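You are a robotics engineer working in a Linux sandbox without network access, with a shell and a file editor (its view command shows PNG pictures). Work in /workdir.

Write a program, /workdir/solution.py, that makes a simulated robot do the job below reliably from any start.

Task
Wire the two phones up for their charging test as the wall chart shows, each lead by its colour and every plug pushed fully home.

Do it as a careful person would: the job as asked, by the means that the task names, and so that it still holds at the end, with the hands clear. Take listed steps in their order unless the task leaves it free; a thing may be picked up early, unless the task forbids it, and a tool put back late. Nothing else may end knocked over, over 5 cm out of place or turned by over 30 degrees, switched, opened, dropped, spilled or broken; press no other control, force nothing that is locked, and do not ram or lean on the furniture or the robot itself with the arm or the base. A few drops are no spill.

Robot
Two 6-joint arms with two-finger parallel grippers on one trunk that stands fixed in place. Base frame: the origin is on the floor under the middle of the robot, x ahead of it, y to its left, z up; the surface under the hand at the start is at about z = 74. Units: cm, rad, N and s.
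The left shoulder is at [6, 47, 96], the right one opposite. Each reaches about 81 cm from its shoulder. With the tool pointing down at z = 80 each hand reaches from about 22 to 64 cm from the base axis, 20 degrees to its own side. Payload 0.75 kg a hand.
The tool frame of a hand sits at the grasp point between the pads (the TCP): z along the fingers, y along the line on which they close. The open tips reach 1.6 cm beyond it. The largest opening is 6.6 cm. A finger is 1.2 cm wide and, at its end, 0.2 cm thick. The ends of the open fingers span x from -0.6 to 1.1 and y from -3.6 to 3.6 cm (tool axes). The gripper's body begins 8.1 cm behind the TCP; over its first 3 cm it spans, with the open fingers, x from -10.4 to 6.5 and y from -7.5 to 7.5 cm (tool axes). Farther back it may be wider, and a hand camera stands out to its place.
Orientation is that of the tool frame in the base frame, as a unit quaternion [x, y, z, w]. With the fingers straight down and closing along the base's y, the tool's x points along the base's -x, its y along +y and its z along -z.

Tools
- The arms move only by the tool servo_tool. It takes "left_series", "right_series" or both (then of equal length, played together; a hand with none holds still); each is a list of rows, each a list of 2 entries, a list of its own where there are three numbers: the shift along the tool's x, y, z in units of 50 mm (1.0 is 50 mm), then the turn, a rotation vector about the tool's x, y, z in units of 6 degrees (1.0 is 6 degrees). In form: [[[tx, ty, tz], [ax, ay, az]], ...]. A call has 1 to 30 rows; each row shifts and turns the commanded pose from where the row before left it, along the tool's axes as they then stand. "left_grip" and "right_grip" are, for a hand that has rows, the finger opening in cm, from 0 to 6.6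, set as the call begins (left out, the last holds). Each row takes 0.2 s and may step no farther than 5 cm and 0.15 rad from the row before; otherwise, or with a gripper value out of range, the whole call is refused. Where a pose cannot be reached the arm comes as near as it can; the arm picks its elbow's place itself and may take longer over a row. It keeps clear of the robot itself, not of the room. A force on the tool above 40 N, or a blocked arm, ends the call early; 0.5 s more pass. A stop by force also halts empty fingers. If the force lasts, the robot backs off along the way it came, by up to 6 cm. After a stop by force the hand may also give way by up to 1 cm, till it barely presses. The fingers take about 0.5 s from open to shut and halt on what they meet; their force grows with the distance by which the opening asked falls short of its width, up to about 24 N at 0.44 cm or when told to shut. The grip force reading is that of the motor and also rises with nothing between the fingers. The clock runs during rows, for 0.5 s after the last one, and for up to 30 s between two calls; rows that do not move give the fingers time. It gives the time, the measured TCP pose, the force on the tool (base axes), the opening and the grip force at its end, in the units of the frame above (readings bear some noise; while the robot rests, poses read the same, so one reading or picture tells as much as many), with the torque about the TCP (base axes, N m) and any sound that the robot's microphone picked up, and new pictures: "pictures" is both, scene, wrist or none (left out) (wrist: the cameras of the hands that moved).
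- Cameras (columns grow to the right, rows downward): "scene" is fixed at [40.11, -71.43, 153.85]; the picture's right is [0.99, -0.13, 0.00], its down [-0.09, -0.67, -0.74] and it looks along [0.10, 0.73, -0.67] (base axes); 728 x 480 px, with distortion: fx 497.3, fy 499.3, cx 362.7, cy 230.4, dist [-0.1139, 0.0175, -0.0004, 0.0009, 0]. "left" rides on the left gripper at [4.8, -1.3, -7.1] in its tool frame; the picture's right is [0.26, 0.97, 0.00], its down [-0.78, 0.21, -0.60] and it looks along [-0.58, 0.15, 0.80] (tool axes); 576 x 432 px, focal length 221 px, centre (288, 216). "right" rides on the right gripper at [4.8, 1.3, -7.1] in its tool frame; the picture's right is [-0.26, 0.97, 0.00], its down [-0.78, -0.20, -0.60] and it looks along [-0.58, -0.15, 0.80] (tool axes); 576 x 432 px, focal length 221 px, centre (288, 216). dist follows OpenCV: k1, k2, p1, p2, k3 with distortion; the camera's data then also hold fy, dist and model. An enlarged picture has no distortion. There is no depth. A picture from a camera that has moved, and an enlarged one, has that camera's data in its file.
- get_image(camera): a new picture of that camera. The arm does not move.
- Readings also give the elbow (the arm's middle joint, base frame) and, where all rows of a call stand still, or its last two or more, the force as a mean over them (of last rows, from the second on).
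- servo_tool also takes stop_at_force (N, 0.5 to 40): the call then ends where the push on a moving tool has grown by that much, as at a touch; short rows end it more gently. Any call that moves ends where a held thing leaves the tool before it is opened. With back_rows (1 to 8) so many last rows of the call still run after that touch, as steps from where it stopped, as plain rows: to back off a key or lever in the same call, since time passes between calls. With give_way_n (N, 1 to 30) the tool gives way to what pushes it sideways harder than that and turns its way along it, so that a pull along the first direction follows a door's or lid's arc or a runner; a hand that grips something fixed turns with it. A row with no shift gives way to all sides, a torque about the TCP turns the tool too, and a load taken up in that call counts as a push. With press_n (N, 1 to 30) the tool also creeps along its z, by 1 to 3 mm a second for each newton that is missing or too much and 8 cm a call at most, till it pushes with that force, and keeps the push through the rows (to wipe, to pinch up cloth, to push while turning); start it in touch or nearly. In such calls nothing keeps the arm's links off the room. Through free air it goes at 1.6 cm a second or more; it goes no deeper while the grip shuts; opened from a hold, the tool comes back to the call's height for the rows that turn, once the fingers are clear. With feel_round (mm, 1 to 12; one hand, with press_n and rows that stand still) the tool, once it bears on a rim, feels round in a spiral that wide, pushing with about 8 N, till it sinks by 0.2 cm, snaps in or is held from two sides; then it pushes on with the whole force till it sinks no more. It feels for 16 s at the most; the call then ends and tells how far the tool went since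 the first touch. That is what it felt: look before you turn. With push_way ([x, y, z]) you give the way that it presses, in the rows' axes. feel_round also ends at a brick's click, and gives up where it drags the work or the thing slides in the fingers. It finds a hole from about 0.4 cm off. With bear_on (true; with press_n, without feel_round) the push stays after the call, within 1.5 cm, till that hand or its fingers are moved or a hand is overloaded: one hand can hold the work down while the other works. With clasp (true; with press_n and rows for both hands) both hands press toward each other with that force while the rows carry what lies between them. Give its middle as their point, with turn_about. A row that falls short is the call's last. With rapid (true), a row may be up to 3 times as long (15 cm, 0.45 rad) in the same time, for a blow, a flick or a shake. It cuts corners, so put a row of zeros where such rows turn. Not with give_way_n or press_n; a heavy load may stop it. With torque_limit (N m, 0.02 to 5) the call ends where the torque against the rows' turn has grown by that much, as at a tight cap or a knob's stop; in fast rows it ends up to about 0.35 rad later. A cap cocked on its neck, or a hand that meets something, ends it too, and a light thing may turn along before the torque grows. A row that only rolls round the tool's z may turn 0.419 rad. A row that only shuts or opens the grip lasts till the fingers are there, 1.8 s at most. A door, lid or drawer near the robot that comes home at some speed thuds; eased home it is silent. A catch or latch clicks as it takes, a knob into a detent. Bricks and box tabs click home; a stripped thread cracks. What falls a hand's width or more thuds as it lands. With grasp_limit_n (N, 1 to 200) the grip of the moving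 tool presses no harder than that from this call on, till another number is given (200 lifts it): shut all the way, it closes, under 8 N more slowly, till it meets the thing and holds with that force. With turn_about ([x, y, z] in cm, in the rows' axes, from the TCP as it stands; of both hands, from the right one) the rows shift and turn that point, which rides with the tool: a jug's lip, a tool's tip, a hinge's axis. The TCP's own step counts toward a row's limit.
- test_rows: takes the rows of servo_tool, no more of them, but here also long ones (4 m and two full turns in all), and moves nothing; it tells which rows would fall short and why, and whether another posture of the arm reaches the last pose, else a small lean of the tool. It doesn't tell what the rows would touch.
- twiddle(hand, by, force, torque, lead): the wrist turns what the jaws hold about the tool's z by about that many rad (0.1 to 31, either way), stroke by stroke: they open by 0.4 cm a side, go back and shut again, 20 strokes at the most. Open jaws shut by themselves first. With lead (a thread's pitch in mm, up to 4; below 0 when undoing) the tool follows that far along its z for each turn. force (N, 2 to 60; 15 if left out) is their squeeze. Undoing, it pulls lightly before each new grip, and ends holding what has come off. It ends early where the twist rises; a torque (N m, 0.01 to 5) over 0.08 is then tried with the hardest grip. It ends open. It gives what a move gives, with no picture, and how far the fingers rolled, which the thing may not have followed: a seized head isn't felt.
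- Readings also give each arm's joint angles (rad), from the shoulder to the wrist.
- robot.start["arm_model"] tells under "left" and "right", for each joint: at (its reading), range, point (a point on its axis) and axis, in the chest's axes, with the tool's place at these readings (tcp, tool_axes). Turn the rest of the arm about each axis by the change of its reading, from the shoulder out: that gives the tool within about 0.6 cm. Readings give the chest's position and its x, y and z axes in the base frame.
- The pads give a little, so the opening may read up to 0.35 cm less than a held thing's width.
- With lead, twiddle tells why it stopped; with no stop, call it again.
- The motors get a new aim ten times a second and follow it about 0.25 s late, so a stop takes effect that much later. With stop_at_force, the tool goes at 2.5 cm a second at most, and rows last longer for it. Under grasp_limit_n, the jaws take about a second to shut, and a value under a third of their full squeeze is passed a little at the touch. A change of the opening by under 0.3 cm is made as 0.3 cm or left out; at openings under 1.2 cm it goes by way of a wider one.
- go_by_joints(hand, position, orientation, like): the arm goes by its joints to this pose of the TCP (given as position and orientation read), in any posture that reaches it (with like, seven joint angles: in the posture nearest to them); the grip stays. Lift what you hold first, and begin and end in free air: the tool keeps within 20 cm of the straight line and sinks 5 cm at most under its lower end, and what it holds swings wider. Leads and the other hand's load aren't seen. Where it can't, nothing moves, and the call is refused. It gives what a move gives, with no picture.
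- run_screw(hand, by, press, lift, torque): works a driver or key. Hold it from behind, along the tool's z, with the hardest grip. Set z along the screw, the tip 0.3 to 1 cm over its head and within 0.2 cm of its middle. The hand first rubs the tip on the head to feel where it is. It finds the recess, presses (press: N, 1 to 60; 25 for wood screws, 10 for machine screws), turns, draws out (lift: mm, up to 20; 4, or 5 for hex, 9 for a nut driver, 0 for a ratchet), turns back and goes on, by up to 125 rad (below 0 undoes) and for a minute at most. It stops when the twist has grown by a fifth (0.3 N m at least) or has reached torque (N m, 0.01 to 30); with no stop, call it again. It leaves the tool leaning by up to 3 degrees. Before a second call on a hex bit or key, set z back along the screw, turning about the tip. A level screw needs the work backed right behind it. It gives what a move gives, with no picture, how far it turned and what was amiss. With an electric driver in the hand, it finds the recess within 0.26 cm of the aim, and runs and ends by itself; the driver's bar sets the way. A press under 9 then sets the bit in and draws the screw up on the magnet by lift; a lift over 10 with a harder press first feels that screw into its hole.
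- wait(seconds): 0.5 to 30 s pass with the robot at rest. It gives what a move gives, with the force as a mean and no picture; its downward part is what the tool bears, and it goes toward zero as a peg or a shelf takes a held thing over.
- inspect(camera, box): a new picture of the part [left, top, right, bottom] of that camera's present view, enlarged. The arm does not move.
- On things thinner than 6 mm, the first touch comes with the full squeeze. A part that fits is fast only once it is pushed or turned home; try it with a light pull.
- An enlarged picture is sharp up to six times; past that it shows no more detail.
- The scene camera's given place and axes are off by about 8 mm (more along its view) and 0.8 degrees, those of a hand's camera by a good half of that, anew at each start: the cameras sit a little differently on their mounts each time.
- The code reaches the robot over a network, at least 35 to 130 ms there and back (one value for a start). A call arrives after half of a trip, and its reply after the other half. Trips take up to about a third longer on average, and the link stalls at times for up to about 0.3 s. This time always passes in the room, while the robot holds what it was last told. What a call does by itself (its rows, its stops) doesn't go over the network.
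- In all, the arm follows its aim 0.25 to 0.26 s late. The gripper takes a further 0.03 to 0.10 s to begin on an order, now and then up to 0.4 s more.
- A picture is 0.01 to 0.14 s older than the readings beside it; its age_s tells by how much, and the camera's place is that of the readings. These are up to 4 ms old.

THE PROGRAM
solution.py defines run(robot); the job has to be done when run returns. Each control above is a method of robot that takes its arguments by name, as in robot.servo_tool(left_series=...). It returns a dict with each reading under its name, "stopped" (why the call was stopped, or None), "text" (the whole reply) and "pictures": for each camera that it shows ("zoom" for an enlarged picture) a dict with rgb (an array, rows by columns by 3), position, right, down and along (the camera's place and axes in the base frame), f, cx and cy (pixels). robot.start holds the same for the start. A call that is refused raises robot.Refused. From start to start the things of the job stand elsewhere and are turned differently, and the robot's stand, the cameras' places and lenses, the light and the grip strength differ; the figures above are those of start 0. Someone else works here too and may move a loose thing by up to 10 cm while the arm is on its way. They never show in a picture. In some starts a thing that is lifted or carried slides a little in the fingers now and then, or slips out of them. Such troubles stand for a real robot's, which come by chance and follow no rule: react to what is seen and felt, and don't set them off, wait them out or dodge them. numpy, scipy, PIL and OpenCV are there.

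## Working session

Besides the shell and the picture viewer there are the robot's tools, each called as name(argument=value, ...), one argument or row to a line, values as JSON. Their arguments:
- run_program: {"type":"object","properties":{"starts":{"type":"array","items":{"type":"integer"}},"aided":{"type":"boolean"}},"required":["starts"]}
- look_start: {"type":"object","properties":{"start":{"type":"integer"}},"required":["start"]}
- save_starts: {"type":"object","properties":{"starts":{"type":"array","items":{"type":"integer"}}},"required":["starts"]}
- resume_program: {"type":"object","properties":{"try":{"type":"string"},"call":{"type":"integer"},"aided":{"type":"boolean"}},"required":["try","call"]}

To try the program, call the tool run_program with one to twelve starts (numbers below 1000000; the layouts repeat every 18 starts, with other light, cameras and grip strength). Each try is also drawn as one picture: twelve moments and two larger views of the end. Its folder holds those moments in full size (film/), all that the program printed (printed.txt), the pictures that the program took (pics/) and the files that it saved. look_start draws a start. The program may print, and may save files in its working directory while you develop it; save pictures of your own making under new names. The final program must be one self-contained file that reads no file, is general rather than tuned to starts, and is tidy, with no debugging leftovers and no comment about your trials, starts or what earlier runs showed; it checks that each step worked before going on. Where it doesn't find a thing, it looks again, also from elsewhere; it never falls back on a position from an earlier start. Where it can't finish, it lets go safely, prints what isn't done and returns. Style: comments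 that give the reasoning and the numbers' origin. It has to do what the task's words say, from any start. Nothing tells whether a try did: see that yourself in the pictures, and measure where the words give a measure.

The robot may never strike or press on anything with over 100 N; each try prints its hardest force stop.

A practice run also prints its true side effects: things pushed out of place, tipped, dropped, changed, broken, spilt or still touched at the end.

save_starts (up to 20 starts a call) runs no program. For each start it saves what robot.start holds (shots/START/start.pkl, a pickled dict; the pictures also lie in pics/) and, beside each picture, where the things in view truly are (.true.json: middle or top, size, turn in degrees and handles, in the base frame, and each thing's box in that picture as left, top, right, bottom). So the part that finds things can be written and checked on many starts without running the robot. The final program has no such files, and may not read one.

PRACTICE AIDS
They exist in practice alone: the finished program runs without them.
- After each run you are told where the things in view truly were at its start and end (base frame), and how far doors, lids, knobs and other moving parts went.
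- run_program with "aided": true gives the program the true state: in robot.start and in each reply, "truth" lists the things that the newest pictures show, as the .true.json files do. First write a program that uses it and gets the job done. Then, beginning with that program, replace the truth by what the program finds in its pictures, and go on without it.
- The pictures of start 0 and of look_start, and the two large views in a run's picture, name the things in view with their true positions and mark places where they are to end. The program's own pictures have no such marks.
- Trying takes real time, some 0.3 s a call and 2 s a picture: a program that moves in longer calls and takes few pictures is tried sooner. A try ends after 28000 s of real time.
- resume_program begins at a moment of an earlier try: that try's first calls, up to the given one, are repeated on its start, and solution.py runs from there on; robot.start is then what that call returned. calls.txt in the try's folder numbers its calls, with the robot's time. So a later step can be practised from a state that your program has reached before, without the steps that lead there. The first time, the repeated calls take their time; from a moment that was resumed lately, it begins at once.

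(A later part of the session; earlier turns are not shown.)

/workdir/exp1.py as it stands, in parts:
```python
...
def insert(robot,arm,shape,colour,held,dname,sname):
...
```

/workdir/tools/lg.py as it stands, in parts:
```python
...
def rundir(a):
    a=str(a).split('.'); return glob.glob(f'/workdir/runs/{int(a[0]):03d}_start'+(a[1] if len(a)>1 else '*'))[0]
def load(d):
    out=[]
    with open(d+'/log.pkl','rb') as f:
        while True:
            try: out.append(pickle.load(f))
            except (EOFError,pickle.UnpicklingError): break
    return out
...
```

```bash
cd /workdir && cat src/60_job.py; cat tools/dev.py tools/ed.py tools/sm.sh tools/build.sh tools/final.sh
```

```text
# ---------------------------------------------------------------------------
# The job.
# ---------------------------------------------------------------------------


def wall_chart(supply, meter, holder):
    """The leads' ends in pairs, each with its socket."""
    ends = [End("red", BANANA, meter, "PLUS"), End("red", BANANA, supply, "PLUS"),
            End("black", BANANA, supply, "MINUS"), End("black", BANANA, meter, "MINUS"),
            End("blue", WIDE, meter, "OUT B"), End("blue", SMALL, holder, "blue phone"),
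            End("white", WIDE, meter, "OUT A"), End("white", SMALL, holder, "white phone")]
    for index, end in enumerate(ends):
        end.partner = ends[index ^ 1]
    return ends


def fit_offsets(hands, devices, sightings):
    """Set the joints' offsets and the devices' poses so that the sightings agree. Gives how far each still misses.

    The joints read up to 6 degrees wrong, which puts the hand up to 4 cm off.
    But the devices stand still and level on the table, whichever hand sees
    them from wherever. A sighting is (hand, device, told pose, joint readings,
    device's pose in the tool's frame), and should be good to 0.2 cm and 0.7 degrees.
    """
    def misses(values):
        for hand, offsets in zip(hands, values[:12].reshape(2, 6)):
            hand.set_offsets(offsets)
        for device, (x, y, degrees) in zip(devices, values[12:].reshape(-1, 3)):
            device.pose = upright(x, y, TABLE, degrees)
        return np.array([twist(inverse(device.pose @ middle) @ told @ hand.chain.slant(angles) @ seen @ middle)
                         for hand, device, told, angles, seen in sightings]) / spread(0.2, 0.7)

    middle = shift(z=4)
    first = np.r_[np.zeros(12), np.ravel([(*device.pose[:2, 3], heading(device.pose)) for device in devices])]
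    best = least_squares(lambda values: np.r_[values[:12] / np.radians(3), misses(values).ravel()], first,
                         loss="soft_l1", x_scale="jac").x
    return np.abs(misses(best)).max(1)


# The hand's (pitch, yaw, roll) in degrees for sighting the meter and its own device, spread over those of the work.
METER_SIGHTS = ((48, -20, 0), (72, 0, 0), (58, 15, -25), (60, -25, 30))
OWN_SIGHTS = ((46, 0, 0), (64, -20, 20))
MOST_SETBACKS = 6


class Job:
    def __init__(self, robot):
        self.devices = supply, self.meter, holder = [Device(name) for name in ("supply", "meter", "holder")]
        self.ends = wall_chart(*self.devices)
        self.hands = left, right = [Hand(robot, side, self.devices) for side in ("left", "right")]
        left.twin, right.twin = right, left
        # Each hand watches over the leads between the meter and the device on its own side.
        self.own = {left: supply, right: holder}
        self.watcher = right  # the hand on whose side the work goes on
        self.calibrated = False
        self.end = None  # the end in hand

    def use(self, hand):
        """Only one arm moves about over the bench at a time."""
        hand.twin.park()
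        hand.parked = False
        return hand

    def waiting(self):
        return [end for end in self.ends if not end.home and end.setbacks < MOST_SETBACKS]

    # -- Finding --------------------------------------------------------------

    def calibrate(self):
        """Find the devices and the arms' offsets, and once more if the sightings do not agree."""
        for _ in range(2):
            sightings = []
            for hand in self.hands:
                self.use(hand).survey([self.meter, self.own[hand]])
                for device, sights in ((self.meter, METER_SIGHTS), (self.own[hand], OWN_SIGHTS)):
                    seen = [hand.sight(device, *angles) for angles in sights if device.sure]
                    sightings += [(hand, device, *sighting) for sighting in seen if sighting]
            self.survey()
            note_sightings(self, sightings)  #dev
            if all(sum(sighting[0] is hand for sighting in sightings) >= 3 for hand in self.hands):
                misses = fit_offsets(self.hands, self.devices, sightings)
                note(None, "CALIBRATED", misses, *(np.degrees(hand.chain.offsets) for hand in self.hands), *(six(d.pose) for d in self.devices))  #dev
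                self.calibrated = np.percentile(misses, 80) < 3.5
                if self.calibrated:
                    return
        raise Setback("the devices cannot be made out well enough")

    def survey(self):
        """Find the devices that are in doubt. What the nearer hand cannot find, the other looks for."""
        for anything in (False, True):
            for hand in (self.watcher, self.watcher.twin):
                missing = [device for device in self.devices
                           if not device.sure and (anything or device in (self.meter, self.own[hand]))]
                if missing:
                    self.use(hand).survey(missing)
        for device in self.devices:
            if device.pose is None:
                raise Setback(f"the {device.name} is not to be seen")
            device.level()
            device.sure = True

    # -- Choosing -------------------------------------------------------------

    def options(self, hand):
        """The waiting ends on this hand's side whose plugs it sees: (hindrance, end, overview)."""
        ends = [end for end in self.waiting() if self.own[hand] in (end.device, end.partner.device)]
        middle = (self.meter.pose[1, 3] + self.own[hand].pose[1, 3]) / 2
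        for x, aside in ((39.5, 0), (46, 0), (32, 0), (42, -14), (42, 14)) if ends else ():
            overview = Overview(self.use(hand), self.ends, x, middle + aside * hand.sign)
            seen = [end for end in ends if end in overview.plugs]
            if seen:
                note(hand, "OPTIONS", [(e.colour, e.device.name, int(overview.hindrance(e))) for e in seen])  #dev
                return [(overview.hindrance(end) + 0.6 * end.setbacks, end, overview) for end in seen]
        for end in ends:
            end.setbacks += 2
            end.trouble = "the plug is not to be seen"
        return []

    def ways(self, hand, end):
        """The ways in which this hand can put this end in, with the other one's help at the meter.

        Each is (merit, pitch, roll), the best first. Under 40 degrees of pitch
        the hand's camera would sweep the table.
        """
        ways, helper = [], hand.twin
        holds = helper.holds(self.meter) if end.device is self.meter else None
        for end.roll in (0, -15, 15, -30, 30) if end.shape.round else (0,):
            for pitch in range(40, 77, 6):
                merit = hand.putting_merit(end, pitch)
                if merit > 0 and holds:
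                    hold_merit, _ = helper.best_hold(end, end.socket() @ end.grip(pitch), holds)
                    merit = np.sqrt(merit) * (0.1 + hold_merit)
                if merit > 0:
                    ways.append((merit, pitch, end.roll))
        end.roll = 0
        return sorted(ways, reverse=True)

    def best_way(self, end, ways, plug):
        """Of both hands' ways, the best for a plug that lies at `plug`: (merit, hand, pitch, roll)."""
        best = (0.0, None, 0, 0)
        for hand in self.hands:
            takings = {}
            for merit, pitch, roll in ways[hand]:
                if merit > best[0]:
                    if pitch not in takings:
                        takings[pitch] = np.sqrt(max(0.0, hand.taking_merit(plug @ end.grip(pitch))))
                    if merit * takings[pitch] > best[0]:
                        best = (merit * takings[pitch], hand, pitch, roll)
        return best

    # -- Doing ----------------------------------------------------------------

    def seat(self, hand, end, push):
        """Run `push` on the held plug, with the other hand on the meter if it goes there, and let go."""
        helper, hold = hand.twin, None
        if end.device is self.meter:
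            _, hold = helper.best_hold(end, end.socket() @ inverse(hand.held), helper.holds(self.meter))
        try:
            if hold is not None:
                helper.hold_down(hold)
            push(end)
            end.home, end.hand = True, hand
        finally:
            hand.relax()
            if not end.home:
                hand.draw_out(end)
            if hold is not None:
                helper.release()
        hand.let_go(end)

    def plug_in(self, hand, end, overview):
        plug = overview.plugs[end]
        try:
            plug = self.use(hand).grasp(end, plug, end.pitch)
            hand.lift()
            hand.check_grip(end)
            hand.bring(end)
            self.seat(hand, end, hand.put_in)
        finally:
            if hand.held is not None:
                # A bare spot gives the next try a better start.
                hand.put_down(end, next((place for place in overview.spots_for(end, 0)
                                         if hand.taking_merit(place @ end.grip(end.pitch)) > 0.1), plug))

    def lay_aside(self, end, overview, places, will_do=lambda place: True):
        """Move a plug to the first of these places that will do, with whichever hand can."""
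        self.end, plug = end, overview.plugs[end]
        end.moves += 1
        # Upright fingers have their whole ends at one height, which a high grip needs.
        high = overview.crowded[end] or end.snagged
        pitches = (82, 72, 90, 64, 56, 48, 40) if high else (64, 56, 76, 88, 48, 40)
        grips = [(hand, pitch) for hand in (overview.hand, overview.hand.twin) for pitch in pitches
                 if hand.taking_merit(plug @ end.grip(pitch)) > 0.05]
        for place in filter(will_do, places):
            for hand, pitch in grips:
                if hand.taking_merit(place @ end.grip(pitch)) > 0.1:
                    note(hand, "ASIDE", end, six(plug), six(place), pitch, high)  #dev
                    try:
                        self.use(hand).grasp(end, plug, pitch, high)
                        hand.lift(3.0 if high else 0.0)
                    finally:
                        if hand.held is not None:
                            hand.put_down(end, place)
                    return
        raise Setback("the plug cannot be reached")

    def connect(self, end, overview):
        """Put this end's plug in, or else clear the way for that."""
        self.end, covered, tangle = end, overview.covered_by(end), overview.tangle()
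        if tangle:
            upper = overview.upper(*tangle)
            return self.lay_aside(upper, overview, overview.spots_for(upper, 0))
        if overview.hemmed_in(end):
            return self.lay_aside(end, overview, overview.spots_for(end, 0))
        if covered:
            return self.lay_aside(covered[0], overview, overview.spots_for(covered[0], 0, (end, end.partner)))
        ways = {hand: self.ways(hand, end) for hand in self.hands}
        ideal = max((way[0] for way in sum(ways.values(), [])), default=0)
        merit, hand, end.pitch, end.roll = self.best_way(end, ways, overview.plugs[end])
        note(overview.hand, "PLAN", end, merit, hand and hand.side, end.pitch, end.roll, ideal)  #dev
        # A way that is far worse than the ideal one is not worth the move that it saves.
        if merit > 0.4 * ideal / (1 + end.moves):
            return self.plug_in(hand, end, overview)
        if not ideal or end.moves > 4:
            raise Setback("the socket cannot be reached with the plug")
        end.roll = 0

        def will_do(place):
            # Let go, the plug swings away from its partner by up to 40 degrees as the lead straightens.
            swung = place @ turn("z", 35 * overview.side(end))
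            return all(self.best_way(end, ways, plug)[0] > 0.5 * ideal for plug in (place, swung))
        return self.lay_aside(end, overview, overview.spots_for(end, 1), will_do)

    def step(self):
        """Do the least hindered end, staying on one side of the bench while that goes well."""
        if not self.calibrated:
            self.calibrate()
        self.survey()
        options = []
        for hand in (self.watcher, self.watcher.twin):
            if not any(option[0] == 0 for option in options):
                options += self.options(hand)
        if options:
            _, end, overview = min(options, key=lambda option: option[0])
            self.watcher = overview.hand
            self.connect(end, overview)

    def check(self, end):
        """Look whether this plug is still home and square, and push it home again if it is not. True if it was."""
        self.survey()
        self.end, hand = end, self.use(end.hand)
        depths = []
        for seen in (hand.see_seated(end, nearer) for nearer in (0, 3)):
            if seen is not None:
                # A USB plug that is home has 0.15 cm and some degrees of play.
                if seen[0, 3] > -0.22 and seen[0, 0] > np.cos(np.radians(9)):
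                    return True
                depths.append(seen[0, 3])
        end.trouble = "it has come loose"
        end.setbacks += 1
        if depths:
            hand.grasp_at_socket(end, np.mean(depths))
        end.home = False
        try:
            if depths:
                self.seat(hand, end, hand.put_back_in)
        finally:
            if hand.held is not None:
                hand.put_down(end, end.device.pose @ shift(-8, end.place[1, 3], end.shape.height / 2))
        return False

    def attempt(self, action, *arguments):
        """Run one step. After a setback the devices are sought anew, as one of them may have been moved."""
        self.end = None
        try:
            return action(*arguments)
        except Setback as setback:
            note(self.hands[0], "SETBACK", self.end, setback)  #dev
            for end in [self.end] if self.end else self.waiting():
                end.setbacks += 1
                end.trouble = str(setback)
            for device in self.devices:
                device.sure = False
            return False

    def do(self):
        for _ in range(4):
            while self.waiting():
                self.attempt(self.step)
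            seated = sorted((end for end in self.ends if end.home),
                            key=lambda end: (end.hand.parked, end.socket()[1, 3]))
            doubtful = [end for end in seated if not self.attempt(self.check, end)]
            if not doubtful:
                break
        for hand in self.hands:
            hand.park()
        for end in self.ends:
            if not end.home or end in doubtful:
                print(f"Not done: {end}: {end.trouble}.")


def run(robot):
    robot = Log(robot)  #dev
    Job(robot).do()
    finish(robot)  #dev

# ---- dev only ----
import pickle, sys
np.set_printoptions(precision=2, suppress=True, linewidth=170)
class Log:
    def __init__(self,robot):
        global ROBOT; ROBOT=self
        self.r=robot; self.start=robot.start; self.Refused=robot.Refused
        self.f=open('log.pkl','wb'); self.n=0; self.truth={}
        self._put('start',{},robot.start)
    def _put(self,name,kw,rep):
        d={k:v for k,v in rep.items() if k!='pictures'}
        if rep.get('truth'): self.truth=rep['truth']
        d['pictures']={c:{a:(b if a!='rgb' else cv2.imencode('.png',b)[1]) for a,b in p.items()} for c,p in (rep.get('pictures') or {}).items()}
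        for p in (rep.get('pictures') or {}).values(): p['call']=self.n
        pickle.dump((self.n,name,kw,d),self.f); self.f.flush()
    def __getattr__(self,name):
        def call(**kw):
            dump_state(self.n)
            rep=getattr(self.r,name)(**kw); self.n+=1; self._put(name,kw,rep)
            odd=[l for l in rep.get('text','').split('\n') if l and not l.startswith(('left_','right_','chest','clock','left joints','right joints')) and 'times; it has' not in l and name=='servo_tool']
            odd=[l[:110] for l in odd if not l.startswith('stops so far')]
            if odd and LOGF: print(f'   [{self.n}]',odd,file=LOGF,flush=True)
            return rep
        return call
_vinit=View.__init__
def _vi(self,picture,*a):
    _vinit(self,picture,*a); self.call=picture.get('call',-1)
View.__init__=_vi
def draw(view,outline,where,im=None):
    im=view.rgb.astype('u1').copy() if im is None else im
    if not len(outline.points): return im
    px,nr=normals_in(view,carry(where,outline.points),outline.tangents@where[:3,:3].T)
    ok=view.inside(px)
    if not ok.any(): return im
    off,found=find_edges(view,px[ok],nr[ok],outline.weights[ok],2.5)
    for u,o,f in zip(px[ok],off,found):
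        cv2.circle(im,(int(u[0]*16),int(u[1]*16)),18,(0,255,255) if f and abs(o)<1.2 else (255,0,255),-1,cv2.LINE_AA,4)
    return im
_fit=fit_outline
DRAWN={}
def fit_outline(view,outline_of,*a,**k):
    f=_fit(view,outline_of,*a,**k); f.dbg=([view],outline_of); return f
def keep(f,tag=''):
    views,outline_of=f.dbg
    for v in views:
        im=DRAWN[v.call]=draw(v,outline_of(v,f.pose),f.pose,DRAWN.get(v.call)); 
        import os; os.makedirs('dbg',exist_ok=True); cv2.imwrite(f'dbg/{v.call:04d}.jpg',im[...,::-1],[1,92])
def six(T):
    t=twist(T); return f'{t[:3]} {np.degrees(t[3:]).round(1)}'
def resumed(robot,run):
    """dev: make a resumed robot.start look like a full start"""
    import glob
    first=pickle.load(open(glob.glob(f'/workdir/runs/{run:03d}_*')[0]+'/log.pkl','rb'))[3]
    for p in first['pictures'].values(): p['rgb']=cv2.imdecode(p['rgb'],1)
    now=dict(robot.start); robot=Log(robot); robot.start=first
    arms={h:Arm(robot,h) for h in('left','right')}
    for h,a in arms.items(): a.calibrate(first['pictures'][h]); a.read(now); a.aim=a.tool
    return robot,arms
LOGF=None; ROBOT=None
def note(arm,*a):
    global LOGF
    LOGF=LOGF or open('notes.txt','w')
    print(ROBOT.n if ROBOT else 0,arm.side[0].upper() if arm else '-',*[round(x,2) if isinstance(x,float) else x for x in a],file=LOGF,flush=True)
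def finish(robot):
    robot.get_image(camera='scene')

JOB=None; STATEF=None
_jinit=Job.__init__
def _ji(self,robot):
    global JOB
    _jinit(self,robot); JOB=self
Job.__init__=_ji
def dump_state(n,path='states.pkl'):
    global STATEF
    if JOB is None: return
    STATEF=STATEF or open(path,'wb')
    pickle.dump((n,[dict({k:v for k,v in h.__dict__.items() if k not in('robot','chain','reply','twin','devices')},offsets=h.chain.offsets) for h in JOB.hands],
        [(e.home,e.roll,e.hand and e.hand.side,e.pitch,e.moves,e.snagged) for e in JOB.ends],[(d.pose,d.sure) for d in JOB.devices]),STATEF); STATEF.flush()
def set_state(job,st):
    hs,es,ds=st
    for h,s in zip(job.hands,hs): h.__dict__.update(s); h.chain.offsets=s['offsets']
    for e,o in zip(job.ends,es): e.home,e.roll,side,e.pitch,e.moves,e.snagged=o; e.hand=side and job.hands[side=='right']
    for d,o in zip(job.devices,ds): d.pose,d.sure=o
    job.calibrated=True
def note_sightings(job,sightings):
    pickle.dump([(h.side,d.name,*r) for h,d,*r in sightings],open('sightings.pkl','wb'))
def resume_job(robot,run,call):
    import glob
    d=glob.glob(f'/workdir/runs/{run}')[0]
    first=pickle.load(open(d+'/log.pkl','rb'))[3]
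    for p in first['pictures'].values(): p['rgb']=cv2.imdecode(p['rgb'],1)
    now=dict(robot.start); robot=Log(robot); robot.start=first
    job=Job(robot); f=open(d+'/states.pkl','rb')
    while True:
        n,*st=pickle.load(f)
        if n==call: break
    set_state(job,st)
    for h in job.hands: h.read(now)
    return robot,job
def tr(robot,*keys):
    return [(t['name'][:11],t['centre'],t.get('yaw'),t.get('tilt')) for t in robot.truth if any(k in t['name'] for k in keys) and 'lead' not in t['name']]
def sub(path,old,new,count=1):
    s=open(path).read(); assert s.count(old)>=1,(path,old[:60]); assert count!=1 or s.count(old)==1,(path,old[:60],s.count(old))
    open(path,'w').write(s.replace(old,new))
def between(path,a,b,new):
    s=open(path).read(); i=s.index(a); j=s.index(b,i); open(path,'w').write(s[:i]+new+s[j:])
B,G,V,S,F,A,H,O,J=['/workdir/src/'+n for n in('38_bench.py','10_geom.py','20_view.py','30_shapes.py','35_finding.py','40_arm.py','50_hand.py','55_overview.py','60_job.py')]
#!/bin/bash
# sm.sh RUN START [pattern]: short summary of a try
grep -E "${3:-PLAN|ASIDE|SETBACK|\[[0-9]+\] \[.(stop|heard: [^s])|lost|opening|True$}" /workdir/runs/$(printf %03d $1)_start$2/notes.txt | grep -v loose | sed -e "s/banana plug into//; s/USB plug into//; s/'//g; s/  */ /g" | cut -c1-130
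#!/bin/bash
cd /workdir; cat src/[0-9]*.py tools/dev.py "$@" > solution.py
python3 -m py_compile solution.py
#!/bin/bash
cd /workdir; cat src/[0-9]*.py | grep -v '#dev$' > ${1:-solution.py}; python3 -m py_compile ${1:-solution.py}; python3 tools/lint.py ${1:-solution.py}
```

```bash
cd /workdir && cat tools/t_held2.py tools/t_lying2.py tools/off.py; ls sets runs | head -100; for s in 3 4 8 9 13; do echo "== $s"; bash tools/sm.sh 30 $s 'PLAN|ASIDE|SETBACK|MISS|stop|pop|lost|opening|SEATED'; done
```

```text
exec(open('/workdir/tools/off.py').read())
SH={'banana':BANANA,'wide':WIDE,'small':SMALL}
def note(*a): pass
def keep(f): LAST[:]=[f]
LAST=[]
def mkview(it):
    p=dict(it['pic']); p['rgb']=cv2.imdecode(p['rgb'],1); return View(p,it['tool'],it['mount'],it['opening'])
def mkend(it):
    c,s,dn,lab=it['end']; d=Device(dn); d.pose=it['device']; return End(c,SH[s],d,lab)
def mkhand(v):
    h=Hand.__new__(Hand); h.tool=v.tool; h.opening=v.opening; h.look_at=lambda *a:v; return h
def err(P,T,sh):
    if T is None: return np.full(5,np.nan)
    e=carry(inverse(T)@P,(sh.tip,0,0))-(sh.tip,0,0); x=T[:3,:3].T@P[:3,0]
    return np.r_[e,np.degrees(np.arcsin(-x[2])),np.degrees(np.arcsin(x[1]))]
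def replay(files,verbose=None):
    R=[]
    for f in files:
        held=None; prev=None
        for it in pickle.load(open(f,'rb')):
            if it['kind']=='lying': held=None; continue
            if it['kind']=='socket': continue
            v=mkview(it); e=mkend(it); h=mkhand(v); h.held=it['held0'] if held is None else held; ok=True
            try:
                if it['kind']=='find': h.find_held(e)
                else: ok=h.fit_held(v,e.outline_at_socket,[v.tool@h.held],0.15) if not hasattr(h,'follow') else h.follow(v,e)
            except Setback: ok=False
            held=h.held; R.append((f[5:-4],it['n'],it['kind'],e.colour,e.shape.name[:4],ok,LAST[0].share,err(v.tool@held,it['true'],e.shape)))
    return R
def summary(R):
    for col,sh in sorted({r[3:5] for r in R}):
        for kind in('find','follow'):
            X=[r for r in R if r[3:5]==(col,sh) and r[2]==kind]; E=np.array([r[7] for r in X]); E=E[~np.isnan(E[:,0])]; m=np.median(E,0)
            print(col,sh,kind,len(X),'fail',sum(not r[5] for r in X),'share',np.percentile([r[6] for r in X],[5,50]),'med',m,'p90',np.percentile(np.abs(E-m),90,axis=0),'gross',int(np.sum(np.abs(E[:,3]-m[3])>3)))
if __name__=='__main__':
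    R=replay(sorted(glob.glob('sets/03*.pkl'))); summary(R)
    bad=[r for r in R if not r[5] or abs(r[7][3])>3.5 and r[2]=='find']
    for r in bad[:25]: print(*r[:6],round(r[6],2),r[7])
exec(open('/workdir/tools/t_held2.py').read().split("if __name__")[0])
R=[]; rng=np.random.default_rng(0)
for f in sorted(glob.glob('sets/03*.pkl')):
    last=-9
    for it in pickle.load(open(f,'rb')):
        if it['kind']!='lying': continue
        v=mkview(it); e=mkend(it); h=mkhand(v); first=it['n']-last>2; last=it['n']
        if first: guess=upright(*(it['fit'][:3,3]-it['off']),heading(it['fit'])+rng.normal()*2)
        fit=h.see_plug(e,guess,2.0 if first else 0.6); d=(fit.pose-guess)[:3,3]
        if fit.share>0.55 and (first or fit.share>.6): guess=fit.pose
        T=it['true']; E=np.r_[carry(inverse(T)@fit.pose,(-1.8,0,0))+(1.8,0,0),err(fit.pose,T,e.shape)[3:]] if T is not None else np.full(5,np.nan)
        R.append((f[9:-4],it['n'],first,e.colour,e.shape.name[:4],fit.share,E,d))
for col,sh in sorted({r[3:5] for r in R}):
    for first in(True,False):
        X=[r for r in R if r[3:5]==(col,sh) and r[2]==first]; E=np.array([r[6] for r in X]); E=E[~np.isnan(E[:,0])]; m=np.median(E,0)
        print(col,sh,int(first),len(X),'share',np.percentile([r[5] for r in X],[5,50]),'med',m,'p90',np.percentile(np.abs(E-m),90,axis=0))
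for r in R:
    if r[5]<.7 or np.abs(r[6][:3]).max()>.6 or np.abs(r[6][3:]).max()>4: print(*r[:5],round(r[5],2),r[6],r[7])
"""offline: exec the solution + dev helpers"""
import sys,glob; sys.path.insert(0,'/workdir/tools')
exec(''.join(open(f).read() for f in sorted(glob.glob('/workdir/src/[0-9]*.py'))+['/workdir/tools/dev.py']))
from lg import load,getpic; from mont import mont
class FakeRobot:
    def __init__(s,start): s.start=start

def states(r):
    f=open(f'/workdir/runs/{r}/states.pkl','rb'); ST={}
    try:
        while True:
            n,*st=pickle.load(f); ST[n]=st
    except EOFError: pass
    return ST
runs:
002_start2
003_start2
004_start2
005_start2
006_start2
007_start2
008_start2
009_start0
010_start18
010_start19
010_start20
010_start21
010_start22
010_start23
010_start24
010_start25
010_start26
010_start27
010_start28
010_start29
011_start2
011_start25
012_start0
013_start0
014_start0
015_start0
016_start0
017_start0
018_start0
019_start0
020_start0
021_start0
022_start0
023_start0
024_start0
025_start0
026_start0
027_start0
027_start1
027_start14
027_start5
028_start13
028_start19
028_start4
028_start7
029_start13
029_start19
029_start2
029_start4
030_start13
030_start19
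030_start2
030_start3
030_start4
030_start6
030_start8
030_start9

sets:
030_start13.pkl
030_start19.pkl
030_start2.pkl
030_start3.pkl
030_start4.pkl
030_start6.pkl
030_start8.pkl
030_start9.pkl
err.pkl
== 3
55 R PLAN blue wide meter OUT B 0.4 left 46 0 0.54
105 R PLAN white wide meter OUT A 0.0 None 0 0 0.92
105 R ASIDE white wide meter OUT A [ 41.49 -14.2 74.48] [ 0. 0. -5.8] [38. 3. 74.48] [0. 0. 2.7] 64 False
130 R PLAN white wide meter OUT A 0.84 left 52 0 0.92
191 L PLAN red meter PLUS 0.84 left 46 0 0.87
243 L PLAN red supply PLUS 0.95 left 52 0 0.95
288 L PLAN black supply MINUS 0.44 left 58 0 0.88
339 R ASIDE white small holder white phone [ 40.15 -22.04 74.41] [ 0. 0. -71.8] [ 37. -24. 74.41] [0. 0. 3.9] 64 False
358 R PLAN blue small holder blue phone 0.98 right 58 0 0.97
399 R PLAN white small holder white phone 0.98 right 58 0 0.97
436 L ASIDE black meter MINUS [42.61 22.3 74.55] [ 0. 0. -27.5] [43. 19. 74.55] [0. 0. 2.7] 82 True
456 L PLAN black meter MINUS 0.64 left 70 0 0.8
504 L SEATED blue wide meter OUT B [-0.14 -0.01 0.03] [-0.4 -3.2 4. ] 0.99 90 (1.0, 80)
508 L SEATED white wide meter OUT A [-0.12 -0.01 0.08] [-1. -3.4 3.2] 0.98 89 (0.98, 121)
512 L SEATED red meter PLUS [-0.1 -0. 0.01] [-2. 0.2 -0. ] 0.93 51 (0.99, 134)
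516 L SEATED black meter MINUS [-0.08 0.03 -0.02] [3.1 0.1 1.1] 0.93 56 (0.97, 100)
520 L SEATED red supply PLUS [ 0. -0. -0.01] [ 0.8 0.1 -0.1] 0.93 54 (1.0, 98)
524 L SEATED black supply MINUS [ 0.02 0.04 -0.02] [3.3 0.1 0.8] 0.7 42 (0.99, 87)
529 R SEATED blue small holder blue phone [-0.05 -0.01 0.01] [-0.5 1.5 -1.8] 0.98 63 (1.0, 56)
533 R SEATED white small holder white phone [-0.07 -0.03 0.02] [-0.4 3.9 0.6] 1.0 61 (0.9, 53)
== 4
67 R ASIDE blue wide meter OUT B [42.33 3.61 74.48] [ 0. 0. 11.3] [49. -3. 74.48] [0. 0. 4.4] 64 False
91 L PLAN black supply MINUS 0.56 left 52 0 0.88
136 L PLAN black meter MINUS 0.57 left 76 0 0.8
186 L PLAN red supply PLUS 0.95 left 52 0 0.95
226 L PLAN red meter PLUS 0.83 left 64 0 0.87
280 R PLAN blue wide meter OUT B 0.42 left 40 0 0.58
330 R PLAN white wide meter OUT A 0.0 None 0 0 0.92
330 R ASIDE white wide meter OUT A [ 41.73 -14.29 74.48] [0. 0. 0.1] [37. 4. 74.48] [0. 0. 3.8] 64 False
351 R PLAN blue small holder blue phone 0.95 right 58 0 0.97
388 R PLAN white wide meter OUT A 0.0 None 0 0 0.92
388 R ASIDE white wide meter OUT A [42.81 -5.04 74.48] [ 0. 0. 17.] [40. 8. 74.48] [0. 0. 3.8] 48 False
406 R PLAN white wide meter OUT A 0.85 left 52 0 0.92
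454 R PLAN white small holder white phone 0.98 right 58 0 0.97
490 R SEATED blue small holder blue phone [-0.12 0.03 -0.01] [-4.7 -8.7 -9.6] 0.62 39 (0.98, 56)
494 R SEATED blue small holder blue phone [-0.01 0.02 0.02] [-3.7 -3.5 -8.4] 0.98 63 (0.91, 49)
520 R SEATED white small holder white phone [-0.08 0.01 0.02] [ 1. 0.8 -0.2] 1.0 59 (0.9, 54)
525 L SEATED blue wide meter OUT B [-0.02 0.01 0.03] [-1.1 -2.6 4.3] 1.0 88 (0.99, 78)
529 L SEATED white wide meter OUT A [-0.05 0.03 0.09] [-1. -1.7 0.3] 0.96 85 (1.0, 122)
533 L SEATED red meter PLUS [-0.05 0. 0. ] [ 0.2 -0.5 -0.4] 0.87 53 (0.99, 132)
537 L SEATED black meter MINUS [ 0. 0.04 -0.02] [4.4 0.3 0.5] 0.89 56 (0.97, 107)
541 L SEATED red supply PLUS [ 0.03 -0. -0.01] [ 0.5 -0.4 -0.1] 0.89 51 (1.0, 98)
545 L SEATED black supply MINUS [ 0.06 0.05 -0.03] [ 4.7 -0.5 1.1] 0.88 52 (0.99, 97)
549 L SEATED blue wide meter OUT B [-0.03 0.01 0.03] [-1.1 -2.5 4.4] 1.0 88 (0.99, 79)
553 L SEATED white wide meter OUT A [-0.06 0.03 0.09] [-1. -1.7 0.3] 0.97 87 (1.0, 122)
557 L SEATED red meter PLUS [-0.04 -0. 0. ] [-0.3 -0.6 -0.5] 0.87 53 (0.99, 137)
561 L SEATED black meter MINUS [ 0.01 0.04 -0.01] [ 5.2 -0.3 0.3] 0.87 55 (0.97, 108)
565 L SEATED red supply PLUS [ 0.03 -0.01 -0.01] [ 0.6 -0.2 -0.1] 0.95 55 (1.0, 97)
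569 L SEATED black supply MINUS [ 0.07 0.04 -0.03] [ 4.4 -0.8 0.9] 0.76 45 (0.99, 96)
574 R SEATED blue small holder blue phone [-0.07 0.01 0.02] [ 1.2 0.5 -0.3] 1.0 59 (0.93, 52)
578 R SEATED white small holder white phone [-0.07 0.01 0.02] [ 1.1 0.6 -0.2] 0.98 58 (0.9, 54)
== 8
53 R PLAN blue wide meter OUT B 0.48 right 52 0 0.79
100 R PLAN white wide meter OUT A 0.44 right 40 0 0.44
160 L PLAN red meter PLUS 0.84 left 52 0 0.84
209 L PLAN red supply PLUS 0.95 left 52 0 0.95
253 L PLAN black meter MINUS 0.79 left 52 0 0.79
301 L PLAN black supply MINUS 0.95 left 52 0 0.95
343 R ASIDE white small holder white phone [ 43.31 -27.58 74.41] [ 0. 0. -65.3] [ 41. -30. 74.41] [ 0. 0. -4.5] 64 False
361 R PLAN blue small holder blue phone 0.98 right 58 0 0.97
397 R PLAN white small holder white phone 0.98 right 58 0 0.97
435 R SEATED blue small holder blue phone [-0.06 0. 0.01] [-0.6 1.2 -2.1] 1.0 64 (1.0, 58)
439 R SEATED white small holder white phone [-0.01 -0.02 0.01] [ 0.3 1.8 -0.1] 1.0 56 (0.91, 58)
443 R SEATED blue wide meter OUT B [-0.14 0.04 0.05] [-0.4 -4.1 -0.1] 1.0 90 (0.99, 79)
447 R SEATED white wide meter OUT A [-0.14 0.01 0.08] [ 0.5 -2.8 2.6] 1.0 87 (0.99, 102)
452 L SEATED red meter PLUS [-0.1 -0. 0.01] [-3.1 0.6 -0. ] 0.96 55 (0.99, 136)
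456 L SEATED black meter MINUS [-0.03 0. 0. ] [-0.5 -0.2 0.3] 0.88 50 (0.98, 112)
460 L SEATED red supply PLUS [ 0.02 0. -0.01] [ 1.3 -0. -0.4] 0.98 57 (1.0, 99)
464 L SEATED black supply MINUS [ 0.22 -0. 0.03] [-0.5 -5.1 0.3] 0.85 51 (0.99, 91)
== 9
62 L PLAN red supply PLUS 0.7 left 40 0 0.7
104 L PLAN red meter PLUS 0.83 left 64 0 0.88
155 L PLAN black supply MINUS 0.72 left 52 0 0.95
206 R PLAN blue wide meter OUT B 0.76 left 46 0 0.76
263 R ASIDE white wide meter OUT A [ 39.92 -14.03 74.48] [0. 0. 7.7] [ 38. -18. 74.48] [0. 0. 1.] 64 False
288 R PLAN blue small holder blue phone 0.91 right 58 0 0.97
327 R PLAN white wide meter OUT A 0.0 None 0 0 0.97
327 R ASIDE white wide meter OUT A [ 38.59 -17.86 74.48] [ 0. 0. -4.6] [39. 7. 74.48] [0. 0. 1.] 56 False
346 R PLAN white wide meter OUT A 0.93 left 52 0 0.97
394 R PLAN white small holder white phone 0.89 right 52 0 0.89
431 L ASIDE black meter MINUS [38.84 26.37 74.55] [ 0. 0. 12.4] [39. 30. 74.55] [0. 0. 0.7] 82 True
437 L SETBACK black meter MINUS the plug is not where it was
447 L PLAN black meter MINUS 0.58 left 58 0 0.8
453 L SETBACK black meter MINUS the plug is not where it was
463 L PLAN black meter MINUS 0.58 left 58 0 0.8
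519 L SEATED blue wide meter OUT B [-0.03 0.03 0.04] [-0.1 -2.6 2. ] 1.0 87 (0.99, 78)
523 L SEATED white wide meter OUT A [-0.05 0.04 0.08] [-0.9 -2.7 -0. ] 0.99 90 (0.99, 125)
527 L SEATED red meter PLUS [-0. -0.01 0. ] [-0.4 -0.9 -0.2] 0.92 56 (0.99, 144)
531 L SEATED black meter MINUS [-0.03 0.03 -0.02] [ 2.9 -1. 0.8] 0.98 57 (0.97, 113)
535 L SEATED red supply PLUS [-0.01 -0. -0. ] [-0.4 -0.6 -0.2] 0.91 48 (1.0, 95)
539 L SEATED black supply MINUS [ 0.06 0.07 -0.02] [ 3.3 -0.5 1.3] 0.75 43 (0.99, 96)
544 R SEATED blue small holder blue phone [-0.04 0.01 0.01] [ 0.9 0.3 -1.9] 1.0 60 (1.0, 56)
548 R SEATED white small holder white phone [-0.03 -0.01 0.02] [ 0. 1.3 -0.1] 1.0 58 (0.9, 55)
== 13
64 R ASIDE blue wide meter OUT B [39.66 -3. 74.48] [ 0. 0. 29.4] [46. -8. 74.48] [0. 0. 0.1] 82 True
89 L PLAN red supply PLUS 0.91 left 52 0 0.91
133 L PLAN red meter PLUS 0.89 left 58 0 0.92
180 L PLAN black meter MINUS 0.89 left 52 0 0.89
229 L PLAN black supply MINUS 0.95 left 52 0 0.95
271 R PLAN blue wide meter OUT B 0.89 right 52 0 0.89
318 R PLAN white wide meter OUT A 0.68 right 46 0 0.68
344 R MISS the tip slid past the hole
374 R ASIDE white small holder white phone [ 40.34 -30.31 74.41] [ 0. 0. -66.2] [ 39. -33. 74.41] [ 0. 0. -0.8] 64 False
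392 R PLAN blue small holder blue phone 0.88 right 52 0 0.88
426 R PLAN white small holder white phone 0.98 right 58 0 0.97
440 L SETBACK white small holder white phone the plug cannot be made out in the fingers
450 R PLAN white small holder white phone 0.98 right 58 0 0.97
486 R SEATED blue small holder blue phone [-0.25 0.06 0.01] [-0.5 -2.1 -5.8] 1.0 65 (0.98, 59)
490 R SEATED blue small holder blue phone [-0.24 0.06 0.01] [-0.8 -1.6 -5.7] 0.99 66 (0.98, 55)
515 R SEATED white small holder white phone [-0.1 -0.01 0.02] [0.2 1. 0. ] 1.0 59 (0.9, 55)
519 R SEATED blue wide meter OUT B [ 0. -0.02 0.03] [ 0.4 -3.6 1.9] 1.0 90 (1.0, 81)
523 R SEATED white wide meter OUT A [-0.2 0.01 0.1 ] [ 0.7 -1.5 3.4] 1.0 87 (1.0, 108)
528 L SEATED red meter PLUS [-0.2 -0. 0.01] [-4. 0.2 -0.2] 0.95 54 (0.99, 136)
532 L SEATED black meter MINUS [-0.07 0.04 -0.02] [ 1.9 -0.9 0.7] 0.88 51 (0.98, 112)
536 L SEATED red supply PLUS [ 0.03 -0. -0. ] [-0.5 -0.2 -0.2] 0.93 53 (1.0, 99)
540 L SEATED black supply MINUS [0.22 0.07 0.02] [ 3.3 -5.8 0.3] 0.85 51 (1.0, 97)
544 L SEATED red meter PLUS [-0.21 -0. 0.01] [-3.9 0.4 -0.2] 0.93 53 (0.99, 144)
548 L SEATED black meter MINUS [-0.1 0.05 -0.02] [ 2.5 -0.3 1. ] 0.88 51 (0.99, 117)
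552 L SEATED red supply PLUS [ 0.05 0.04 -0.02] [ 2.3 -0.3 0.4] 0.86 49 (1.0, 100)
556 L SEATED black supply MINUS [0.23 0.06 0.02] [ 3.3 -5.9 0.3] 0.82 49 (1.0, 97)
561 R SEATED blue small holder blue phone [-0.08 0.03 0.01] [ 0.5 -1.5 -0.4] 1.0 58 (1.0, 59)
565 R SEATED white small holder white phone [-0.1 -0.01 0.02] [0.2 0.9 0. ] 1.0 59 (0.9, 56)
569 R SEATED blue wide meter OUT B [-0.01 -0.01 0.04] [ 0.3 -3.4 1.9] 0.99 89 (1.0, 77)
573 R SEATED white wide meter OUT A [-0.19 0.01 0.09] [ 0.8 -1.6 3.4] 1.0 87 (1.0, 107)
```

```bash
cd /workdir && cat tools/seat.py; sed -i 's/9\.3/9.8/' tools/seat.py; for s in 3 4 6 8 9 13 19; do echo "== $s"; python3 tools/seat.py 30.$s; done
```

```text
"""seat.py RUN.START... : how each plug sits in its socket (truth), whenever that changes"""
import sys; sys.path.insert(0,'/workdir/tools'); from lg import *
FR={'meter':7,'supply':9.3,'holder':7.6}
SO={'supply':{'black':3,'red':-3},'meter':{'black':7.6,'red':3.04,'white':-2.85,'blue':-7.6},'holder':{'white':5.5,'blue':-5.5}}
BACK={'banana':1.05,'wide':1.35,'small':1.3}
def seats(T,dev):
    for t in T:
        for k in FR:
            if k in t['name']: dev[k]=t
    for t in T:
        if 'plug' not in t['name']: continue
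        col,sh=t['name'].split()[:2]
        for k,d in dev.items():
            if col in SO[k]:
                h=np.radians(d['yaw']+90); v=np.array(t['centre'][:2])-d['centre'][:2]
                x=v@[np.cos(h),np.sin(h)]+FR[k]+BACK[sh]; y=v@[-np.sin(h),np.cos(h)]-SO[k][col]
                if abs(x)<0.9 and abs(y)<.9 and t['centre'][2]>77: yield (col,k),(round(float(x),2),int(t['yaw']-d['yaw']),t['tilt']-90)
if __name__=='__main__':
  for run in sys.argv[1:]:
    L=load(rundir(run)); dev={}; H={}; print('==',run)
    for n,name,kw,d in L:
        for l in d.get('text','').split('\n'):
            if l.startswith('heard'): H.setdefault(('heard',''),[]).append((n,l[7:11]))
        if d.get('pictures'):
          for key,v in seats(d.get('truth') or [],dev):
            h=H.setdefault(key,[])
            if v[0]>-0.15 and not h or h and (abs(v[0]-h[-1][1])>.08 or abs(v[1]-h[-1][2])>1 or abs(v[2]-h[-1][3])>1): h.append((n,*v))
    for key,h in H.items(): print(*key,' '.join(str(x).replace(' ','').replace("'",'') for x in h))
== 3
== 30.3
blue meter (99,-0.11,-4,-2) (175,-0.11,-3,0) (370,-0.12,1,1) (397,-0.12,3,1)
heard  (89,snap) (164,snap) (228,snap) (276,snap) (322,snap) (391,snap) (428,snap) (494,snap)
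white meter (175,-0.05,0,-1) (237,-0.06,2,0) (355,-0.06,5,0)
red meter (237,-0.05,-1,0)
red supply (282,0.2,0,1)
black supply (321,-0.07,0,0) (328,0.24,0,0) (478,0.13,0,0)
blue holder (397,-0.0,-1,-2) (427,-0.1,-2,0) (435,-0.0,-2,0)
white holder (435,-0.04,0,-3)
black meter (503,-0.1,0,0)
== 4
== 30.4
black supply (124,-0.06,1,-1) (131,0.25,0,0)
heard  (125,snap) (173,snap) (217,snap) (263,snap) (316,snap) (380,snap) (440,snap) (483,snap)
black meter (182,0.06,0,0)
red supply (223,0.21,0,1)
red meter (276,-0.06,-1,0)
blue meter (327,-0.08,-3,-2) (366,-0.09,-1,-1) (375,-0.09,1,-1) (394,-0.1,3,-1)
blue holder (386,-0.1,-5,-1) (404,-0.09,-7,-1) (502,-0.11,-2,1) (506,-0.01,-2,1)
white meter (453,-0.06,0,-2)
white holder (489,0.05,0,-1)
== 6
== 30.6
blue meter (173,-0.05,-3,0) (186,-0.05,-5,1)
heard  (91,snap) (144,snap) (195,snap) (247,snap) (453,snap) (493,snap) (531,snap) (625,snap)
red supply (143,-0.01,-1,1) (150,0.29,-1,1) (309,0.19,0,0)
black meter (205,0.05,0,0) (220,-0.05,0,0) (229,0.05,0,0)
red meter (258,-0.05,1,0) (444,0.05,0,0)
white meter (463,0.05,1,-2) (577,0.05,1,0)
white holder (499,-0.0,0,-2) (524,-0.0,-2,0)
blue holder (538,-0.1,-4,-1)
black supply (624,-0.03,-1,1) (631,0.17,-1,1)
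== 8
== 30.8
blue meter (95,-0.04,1,-2) (126,-0.04,-1,-1) (146,-0.04,3,3) (187,-0.04,1,3) (227,-0.04,-1,3) (359,-0.03,-3,2) (385,-0.03,-1,2)
heard  (86,snap) (137,snap) (194,snap) (242,snap) (288,snap) (334,snap) (390,snap) (428,snap)
white meter (146,-0.03,3,-3) (203,-0.03,3,-1) (359,-0.03,4,1)
red meter (203,-0.02,0,0)
red supply (241,-0.08,0,1) (248,0.22,0,1)
black meter (297,-0.02,0,0)
black supply (333,-0.05,2,0) (341,0.25,1,0)
blue holder (396,-0.05,0,-2) (434,-0.05,-2,0)
white holder (434,-0.11,0,-1)
== 9
== 30.9
red supply (99,0.18,0,1)
heard  (93,snap) (141,snap) (189,snap) (242,snap) (317,snap) (382,snap) (423,snap) (508,snap)
red meter (151,-0.1,0,0) (379,0.0,0,0)
black supply (188,0.03,-1,1) (195,0.22,0,1)
blue meter (254,-0.08,1,-1) (482,-0.08,2,1)
blue holder (324,-0.04,0,-2) (418,-0.04,-1,0)
white meter (392,-0.0,0,-1) (518,0.0,0,1)
white holder (430,-0.01,0,-1)
black meter (518,-0.02,0,1)
== 13
== 30.13
red supply (121,-0.09,0,1) (128,0.31,0,1)
heard  (122,snap) (167,snap) (217,snap) (260,snap) (306,snap) (363,snap) (419,snap) (479,snap)
red meter 
black meter (226,-0.05,0,0)
black supply (267,0.23,0,1)
blue meter (315,-0.05,0,-2) (356,-0.05,-1,0) (372,-0.05,1,0)
white meter 
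blue holder (502,-0.11,-1,4) (508,-0.01,0,4) (514,-0.11,0,3)
white holder (485,-0.1,0,-2) (514,-0.1,0,0)
== 19
== 30.19
red supply (125,-0.08,-1,1) (133,0.21,0,1)
heard  (126,snap) (177,snap) (227,snap) (340,snap) (398,snap) (465,snap) (483,pop) (520,snap) (578,snap) (694,snap)
black meter 
black supply (226,-0.06,-1,0) (233,0.24,0,0)
blue meter (351,0.06,0,-1) (489,0.05,0,1) (662,-0.05,-4,3) (680,-0.05,-2,3)
red meter (410,-0.07,1,0)
blue holder (471,-0.02,-1,-2) (687,-0.42,0,-3) (693,-0.32,0,-3) (701,-0.12,-1,-2)
white holder 
white meter (587,0.03,0,-2) (646,-0.07,1,-2)
```

```bash
cd /workdir && sed -i 's/9\.8/9.55/; s/v\[0\]>-0.15 and not h/v[0]>-0.3 and not h/' tools/seat.py && python3 tools/seat.py 30.13 30.19 && python3 - <<'E'
import sys; sys.path.insert(0,'tools')
from lg import *
L=load(rundir('30.13'))
for n,name,kw,d in L:
    if n in (528,):
        for t in d['truth']: print(t)
E
grep -n -E "^(16[0-9]|17[0-9]|35[0-9]|36[0-9]) " runs/030_start13/notes.txt | cut -c1-170
```

```text
== 30.13
red supply (128,0.06,0,1)
heard  (122,snap) (167,snap) (217,snap) (260,snap) (306,snap) (363,snap) (419,snap) (479,snap)
red meter (176,-0.15,-1,0)
black meter (226,-0.05,0,0)
black supply (267,-0.02,0,1)
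blue meter (305,-0.25,1,-2) (315,-0.05,0,-2) (356,-0.05,-1,0) (372,-0.05,1,0)
white meter (372,-0.15,4,-3) (436,-0.15,3,-1)
blue holder (425,-0.21,-2,-1) (456,-0.21,-4,10) (460,-0.21,-4,6) (474,-0.21,-5,4) (498,-0.21,-1,4) (502,-0.11,-1,4) (508,-0.01,0,4) (514,-0.11,0,3)
white holder (485,-0.1,0,-2) (514,-0.1,0,0)
== 30.19
red supply (133,-0.04,0,1)
heard  (126,snap) (177,snap) (227,snap) (340,snap) (398,snap) (465,snap) (483,pop) (520,snap) (578,snap) (694,snap)
black meter (186,-0.19,0,0)
black supply (233,-0.01,0,0)
blue meter (351,0.06,0,-1) (489,0.05,0,1) (662,-0.05,-4,3) (680,-0.05,-2,3)
red meter (410,-0.07,1,0)
blue holder (464,-0.23,1,-4) (471,-0.02,-1,-2) (687,-0.42,0,-3) (693,-0.32,0,-3) (701,-0.12,-1,-2)
white holder (526,-0.16,2,-2) (557,-0.16,0,-1) (633,-0.25,-4,0) (646,-0.16,2,3)
white meter (587,0.03,0,-2) (646,-0.07,1,-2)
{'name': 'red lead', 'centre': [41.5, 11.3, 76.0], 'corners': [[34.4, 10.5, 74.4], [47.3, 3.5, 78.0], [53.0, 15.6, 78.0], [37.7, 16.0, 74.5]], 'top_z': 78.0}
{'name': 'red banana plug', 'centre': [55.6, 15.8, 78.0], 'size': [1.1, 1.1, 5.3], 'yaw': -86.0, 'tilt': 90, 'foot_top_z': [77.4, 78.6]}
{'name': 'red banana plug', 'centre': [49.8, 3.5, 78.0], 'size': [1.1, 1.1, 5.3], 'yaw': -90.0, 'tilt': 90, 'foot_top_z': [77.4, 78.6]}
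{'name': 'black lead', 'centre': [41.3, 16.1, 76.0], 'corners': [[34.6, 13.9, 74.5], [47.3, 8.0, 78.0], [52.6, 21.6, 77.9], [38.1, 20.8, 74.8]], 'top_z': 78.0}
{'name': 'black banana plug', 'centre': [55.1, 21.8, 78.0], 'size': [1.1, 1.1, 5.3], 'yaw': -86.0, 'tilt': 91, 'foot_top_z': [77.4, 78.6]}
{'name': 'black banana plug', 'centre': [49.9, 8.0, 78.0], 'size': [1.1, 1.1, 5.3], 'yaw': -90.0, 'tilt': 90, 'foot_top_z': [77.4, 78.6]}
{'name': 'blue lead', 'centre': [38.5, -17.4, 75.9], 'corners': [[33.9, -21.7, 74.6], [45.8, -28.6, 77.8], [47.5, -7.1, 77.9], [35.7, -11.5, 75.1]], 'top_z': 77.9}
{'name': 'blue wide usb plug', 'centre': [49.6, -7.1, 78.0], 'size': [1.7, 1.0, 4.5], 'yaw': -88.0, 'tilt': 91, 'foot_top_z': [77.4, 78.5]}
{'name': 'blue small usb plug', 'centre': [47.6, -28.6, 77.9], 'size': [1.3, 0.8, 4.0], 'yaw': -91.0, 'tilt': 93, 'foot_top_z': [77.4, 78.4]}
{'name': 'white lead', 'centre': [37.9, -9.0, 76.1], 'corners': [[31.7, -11.2, 74.4], [45.9, -17.6, 78.0], [47.4, -2.5, 78.0], [32.3, -4.9, 74.5]], 'top_z': 78.0}
{'name': 'white wide usb plug', 'centre': [49.5, -2.4, 78.0], 'size': [1.7, 1.0, 4.5], 'yaw': -87.0, 'tilt': 90, 'foot_top_z': [77.5, 78.5]}
{'name': 'white small usb plug', 'centre': [47.8, -17.6, 78.0], 'size': [1.3, 0.8, 4.0], 'yaw': -91.0, 'tilt': 90, 'foot_top_z': [77.6, 78.5]}
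{'name': 'charge meter', 'centre': [58.0, 0.5, 78.8], 'size': [20.0, 14.0, 9.6], 'yaw': -90.0, 'tilt': 0, 'foot_top_z': [74.0, 83.6]}
{'name': 'bench supply', 'centre': [65.9, 19.6, 81.5], 'size': [12.6, 20.9, 15.0], 'yaw': -86.0, 'tilt': 0, 'foot_top_z': [74.0, 89.0]}
{'name': 'phone holder', 'centre': [56.7, -23.3, 76.3], 'size': [22.0, 15.2, 4.7], 'yaw': -91.0, 'tilt': 0, 'foot_top_z': [74.0, 78.7]}
90:160 L tip [ 0.34 -0.06  0.01] [-0.1  0.2 -0.5] (1.0, 99)
91:160 L SWEEP 0 [-0.91 -0.41] [ 0.34 -0.06  0.01] [-1.75  0.08 -0.57]
92:162 L tip [ 0.79 -0.03 -0.02] [-0.5  0.2 -0.1] (1.0, 107)
93:162 L push 7 [ 0.79 -0.03 -0.02] [-2.1  -3.95 -0.41] slid -0.01
94:164 L tip [ 1.02 -0.02  0.01] [-0.5  0.2 -0.3] (1.0, 109)
95:164 L push 10 [ 1.02 -0.02  0.01] [-5.99 -3.36 -0.86] slid 0.02
96:166 L tip [ 1.15 -0.02  0.01] [-0.7 -0.  -0.1] (1.0, 111)
97:166 L push 11.5 [ 1.15 -0.02  0.01] [-7.79 -3.95  0.94] slid 0.01
99:167 L push 13 [ 1.15 -0.02  0.01] [-7.96 -2.75 -1.68] True
100:177 L loose black banana [43.98 21.18 74.42] [0.2 0.6 0.4] [0.99] 101 False False
101:178 L loose black banana [43.95 29.24 74.38] [0.4 0.5 0.5] [0.97] 97 False False
102:179 L loose blue wide USB [45.52 -8.01 74.54] [  0.6  -0.7 -18.6] [0.69, 1.0] 96 False False
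205:350 R tip [-2.95  0.46  1.33] [ 0.8 -0.4 -0.1] (0.97, 78)
206:352 R tip [-1.   -0.11  0.09] [ 0.2 -0.3  0.3] (0.99, 80)
207:354 R tip [-0.44 -0.28  0.22] [ 0.1  0.1 -0.1] (1.0, 74)
208:356 R tip [-0.    0.11  0.11] [0.  0.4 0.3] (0.96, 74)
209:356 R SWEEP 0.1 [ 0.94 -0.35] [-0.    0.11  0.11] [-6.74 -4.08  2.79]
210:358 R tip [0.15 0.01 0.13] [-0.4  0.6 -0. ] (0.94, 74)
211:358 R push 7 [0.15 0.01 0.13] [-5.41  3.78  2.27] slid -0.02
212:360 R tip [0.33 0.03 0.12] [-0.2  0.5 -0.1] (0.96, 76)
213:360 R push 10 [0.33 0.03 0.12] [-7.82  3.39  0.49] slid -0.04
214:362 R tip [0.37 0.06 0.11] [-0.3  0.6  0.1] (0.95, 74)
215:362 R push 11.5 [0.37 0.06 0.11] [-10.03   1.12   1.33] slid -0.02
217:363 R push 13 [0.37 0.06 0.11] [-7.66  2.78 -1.53] True
```

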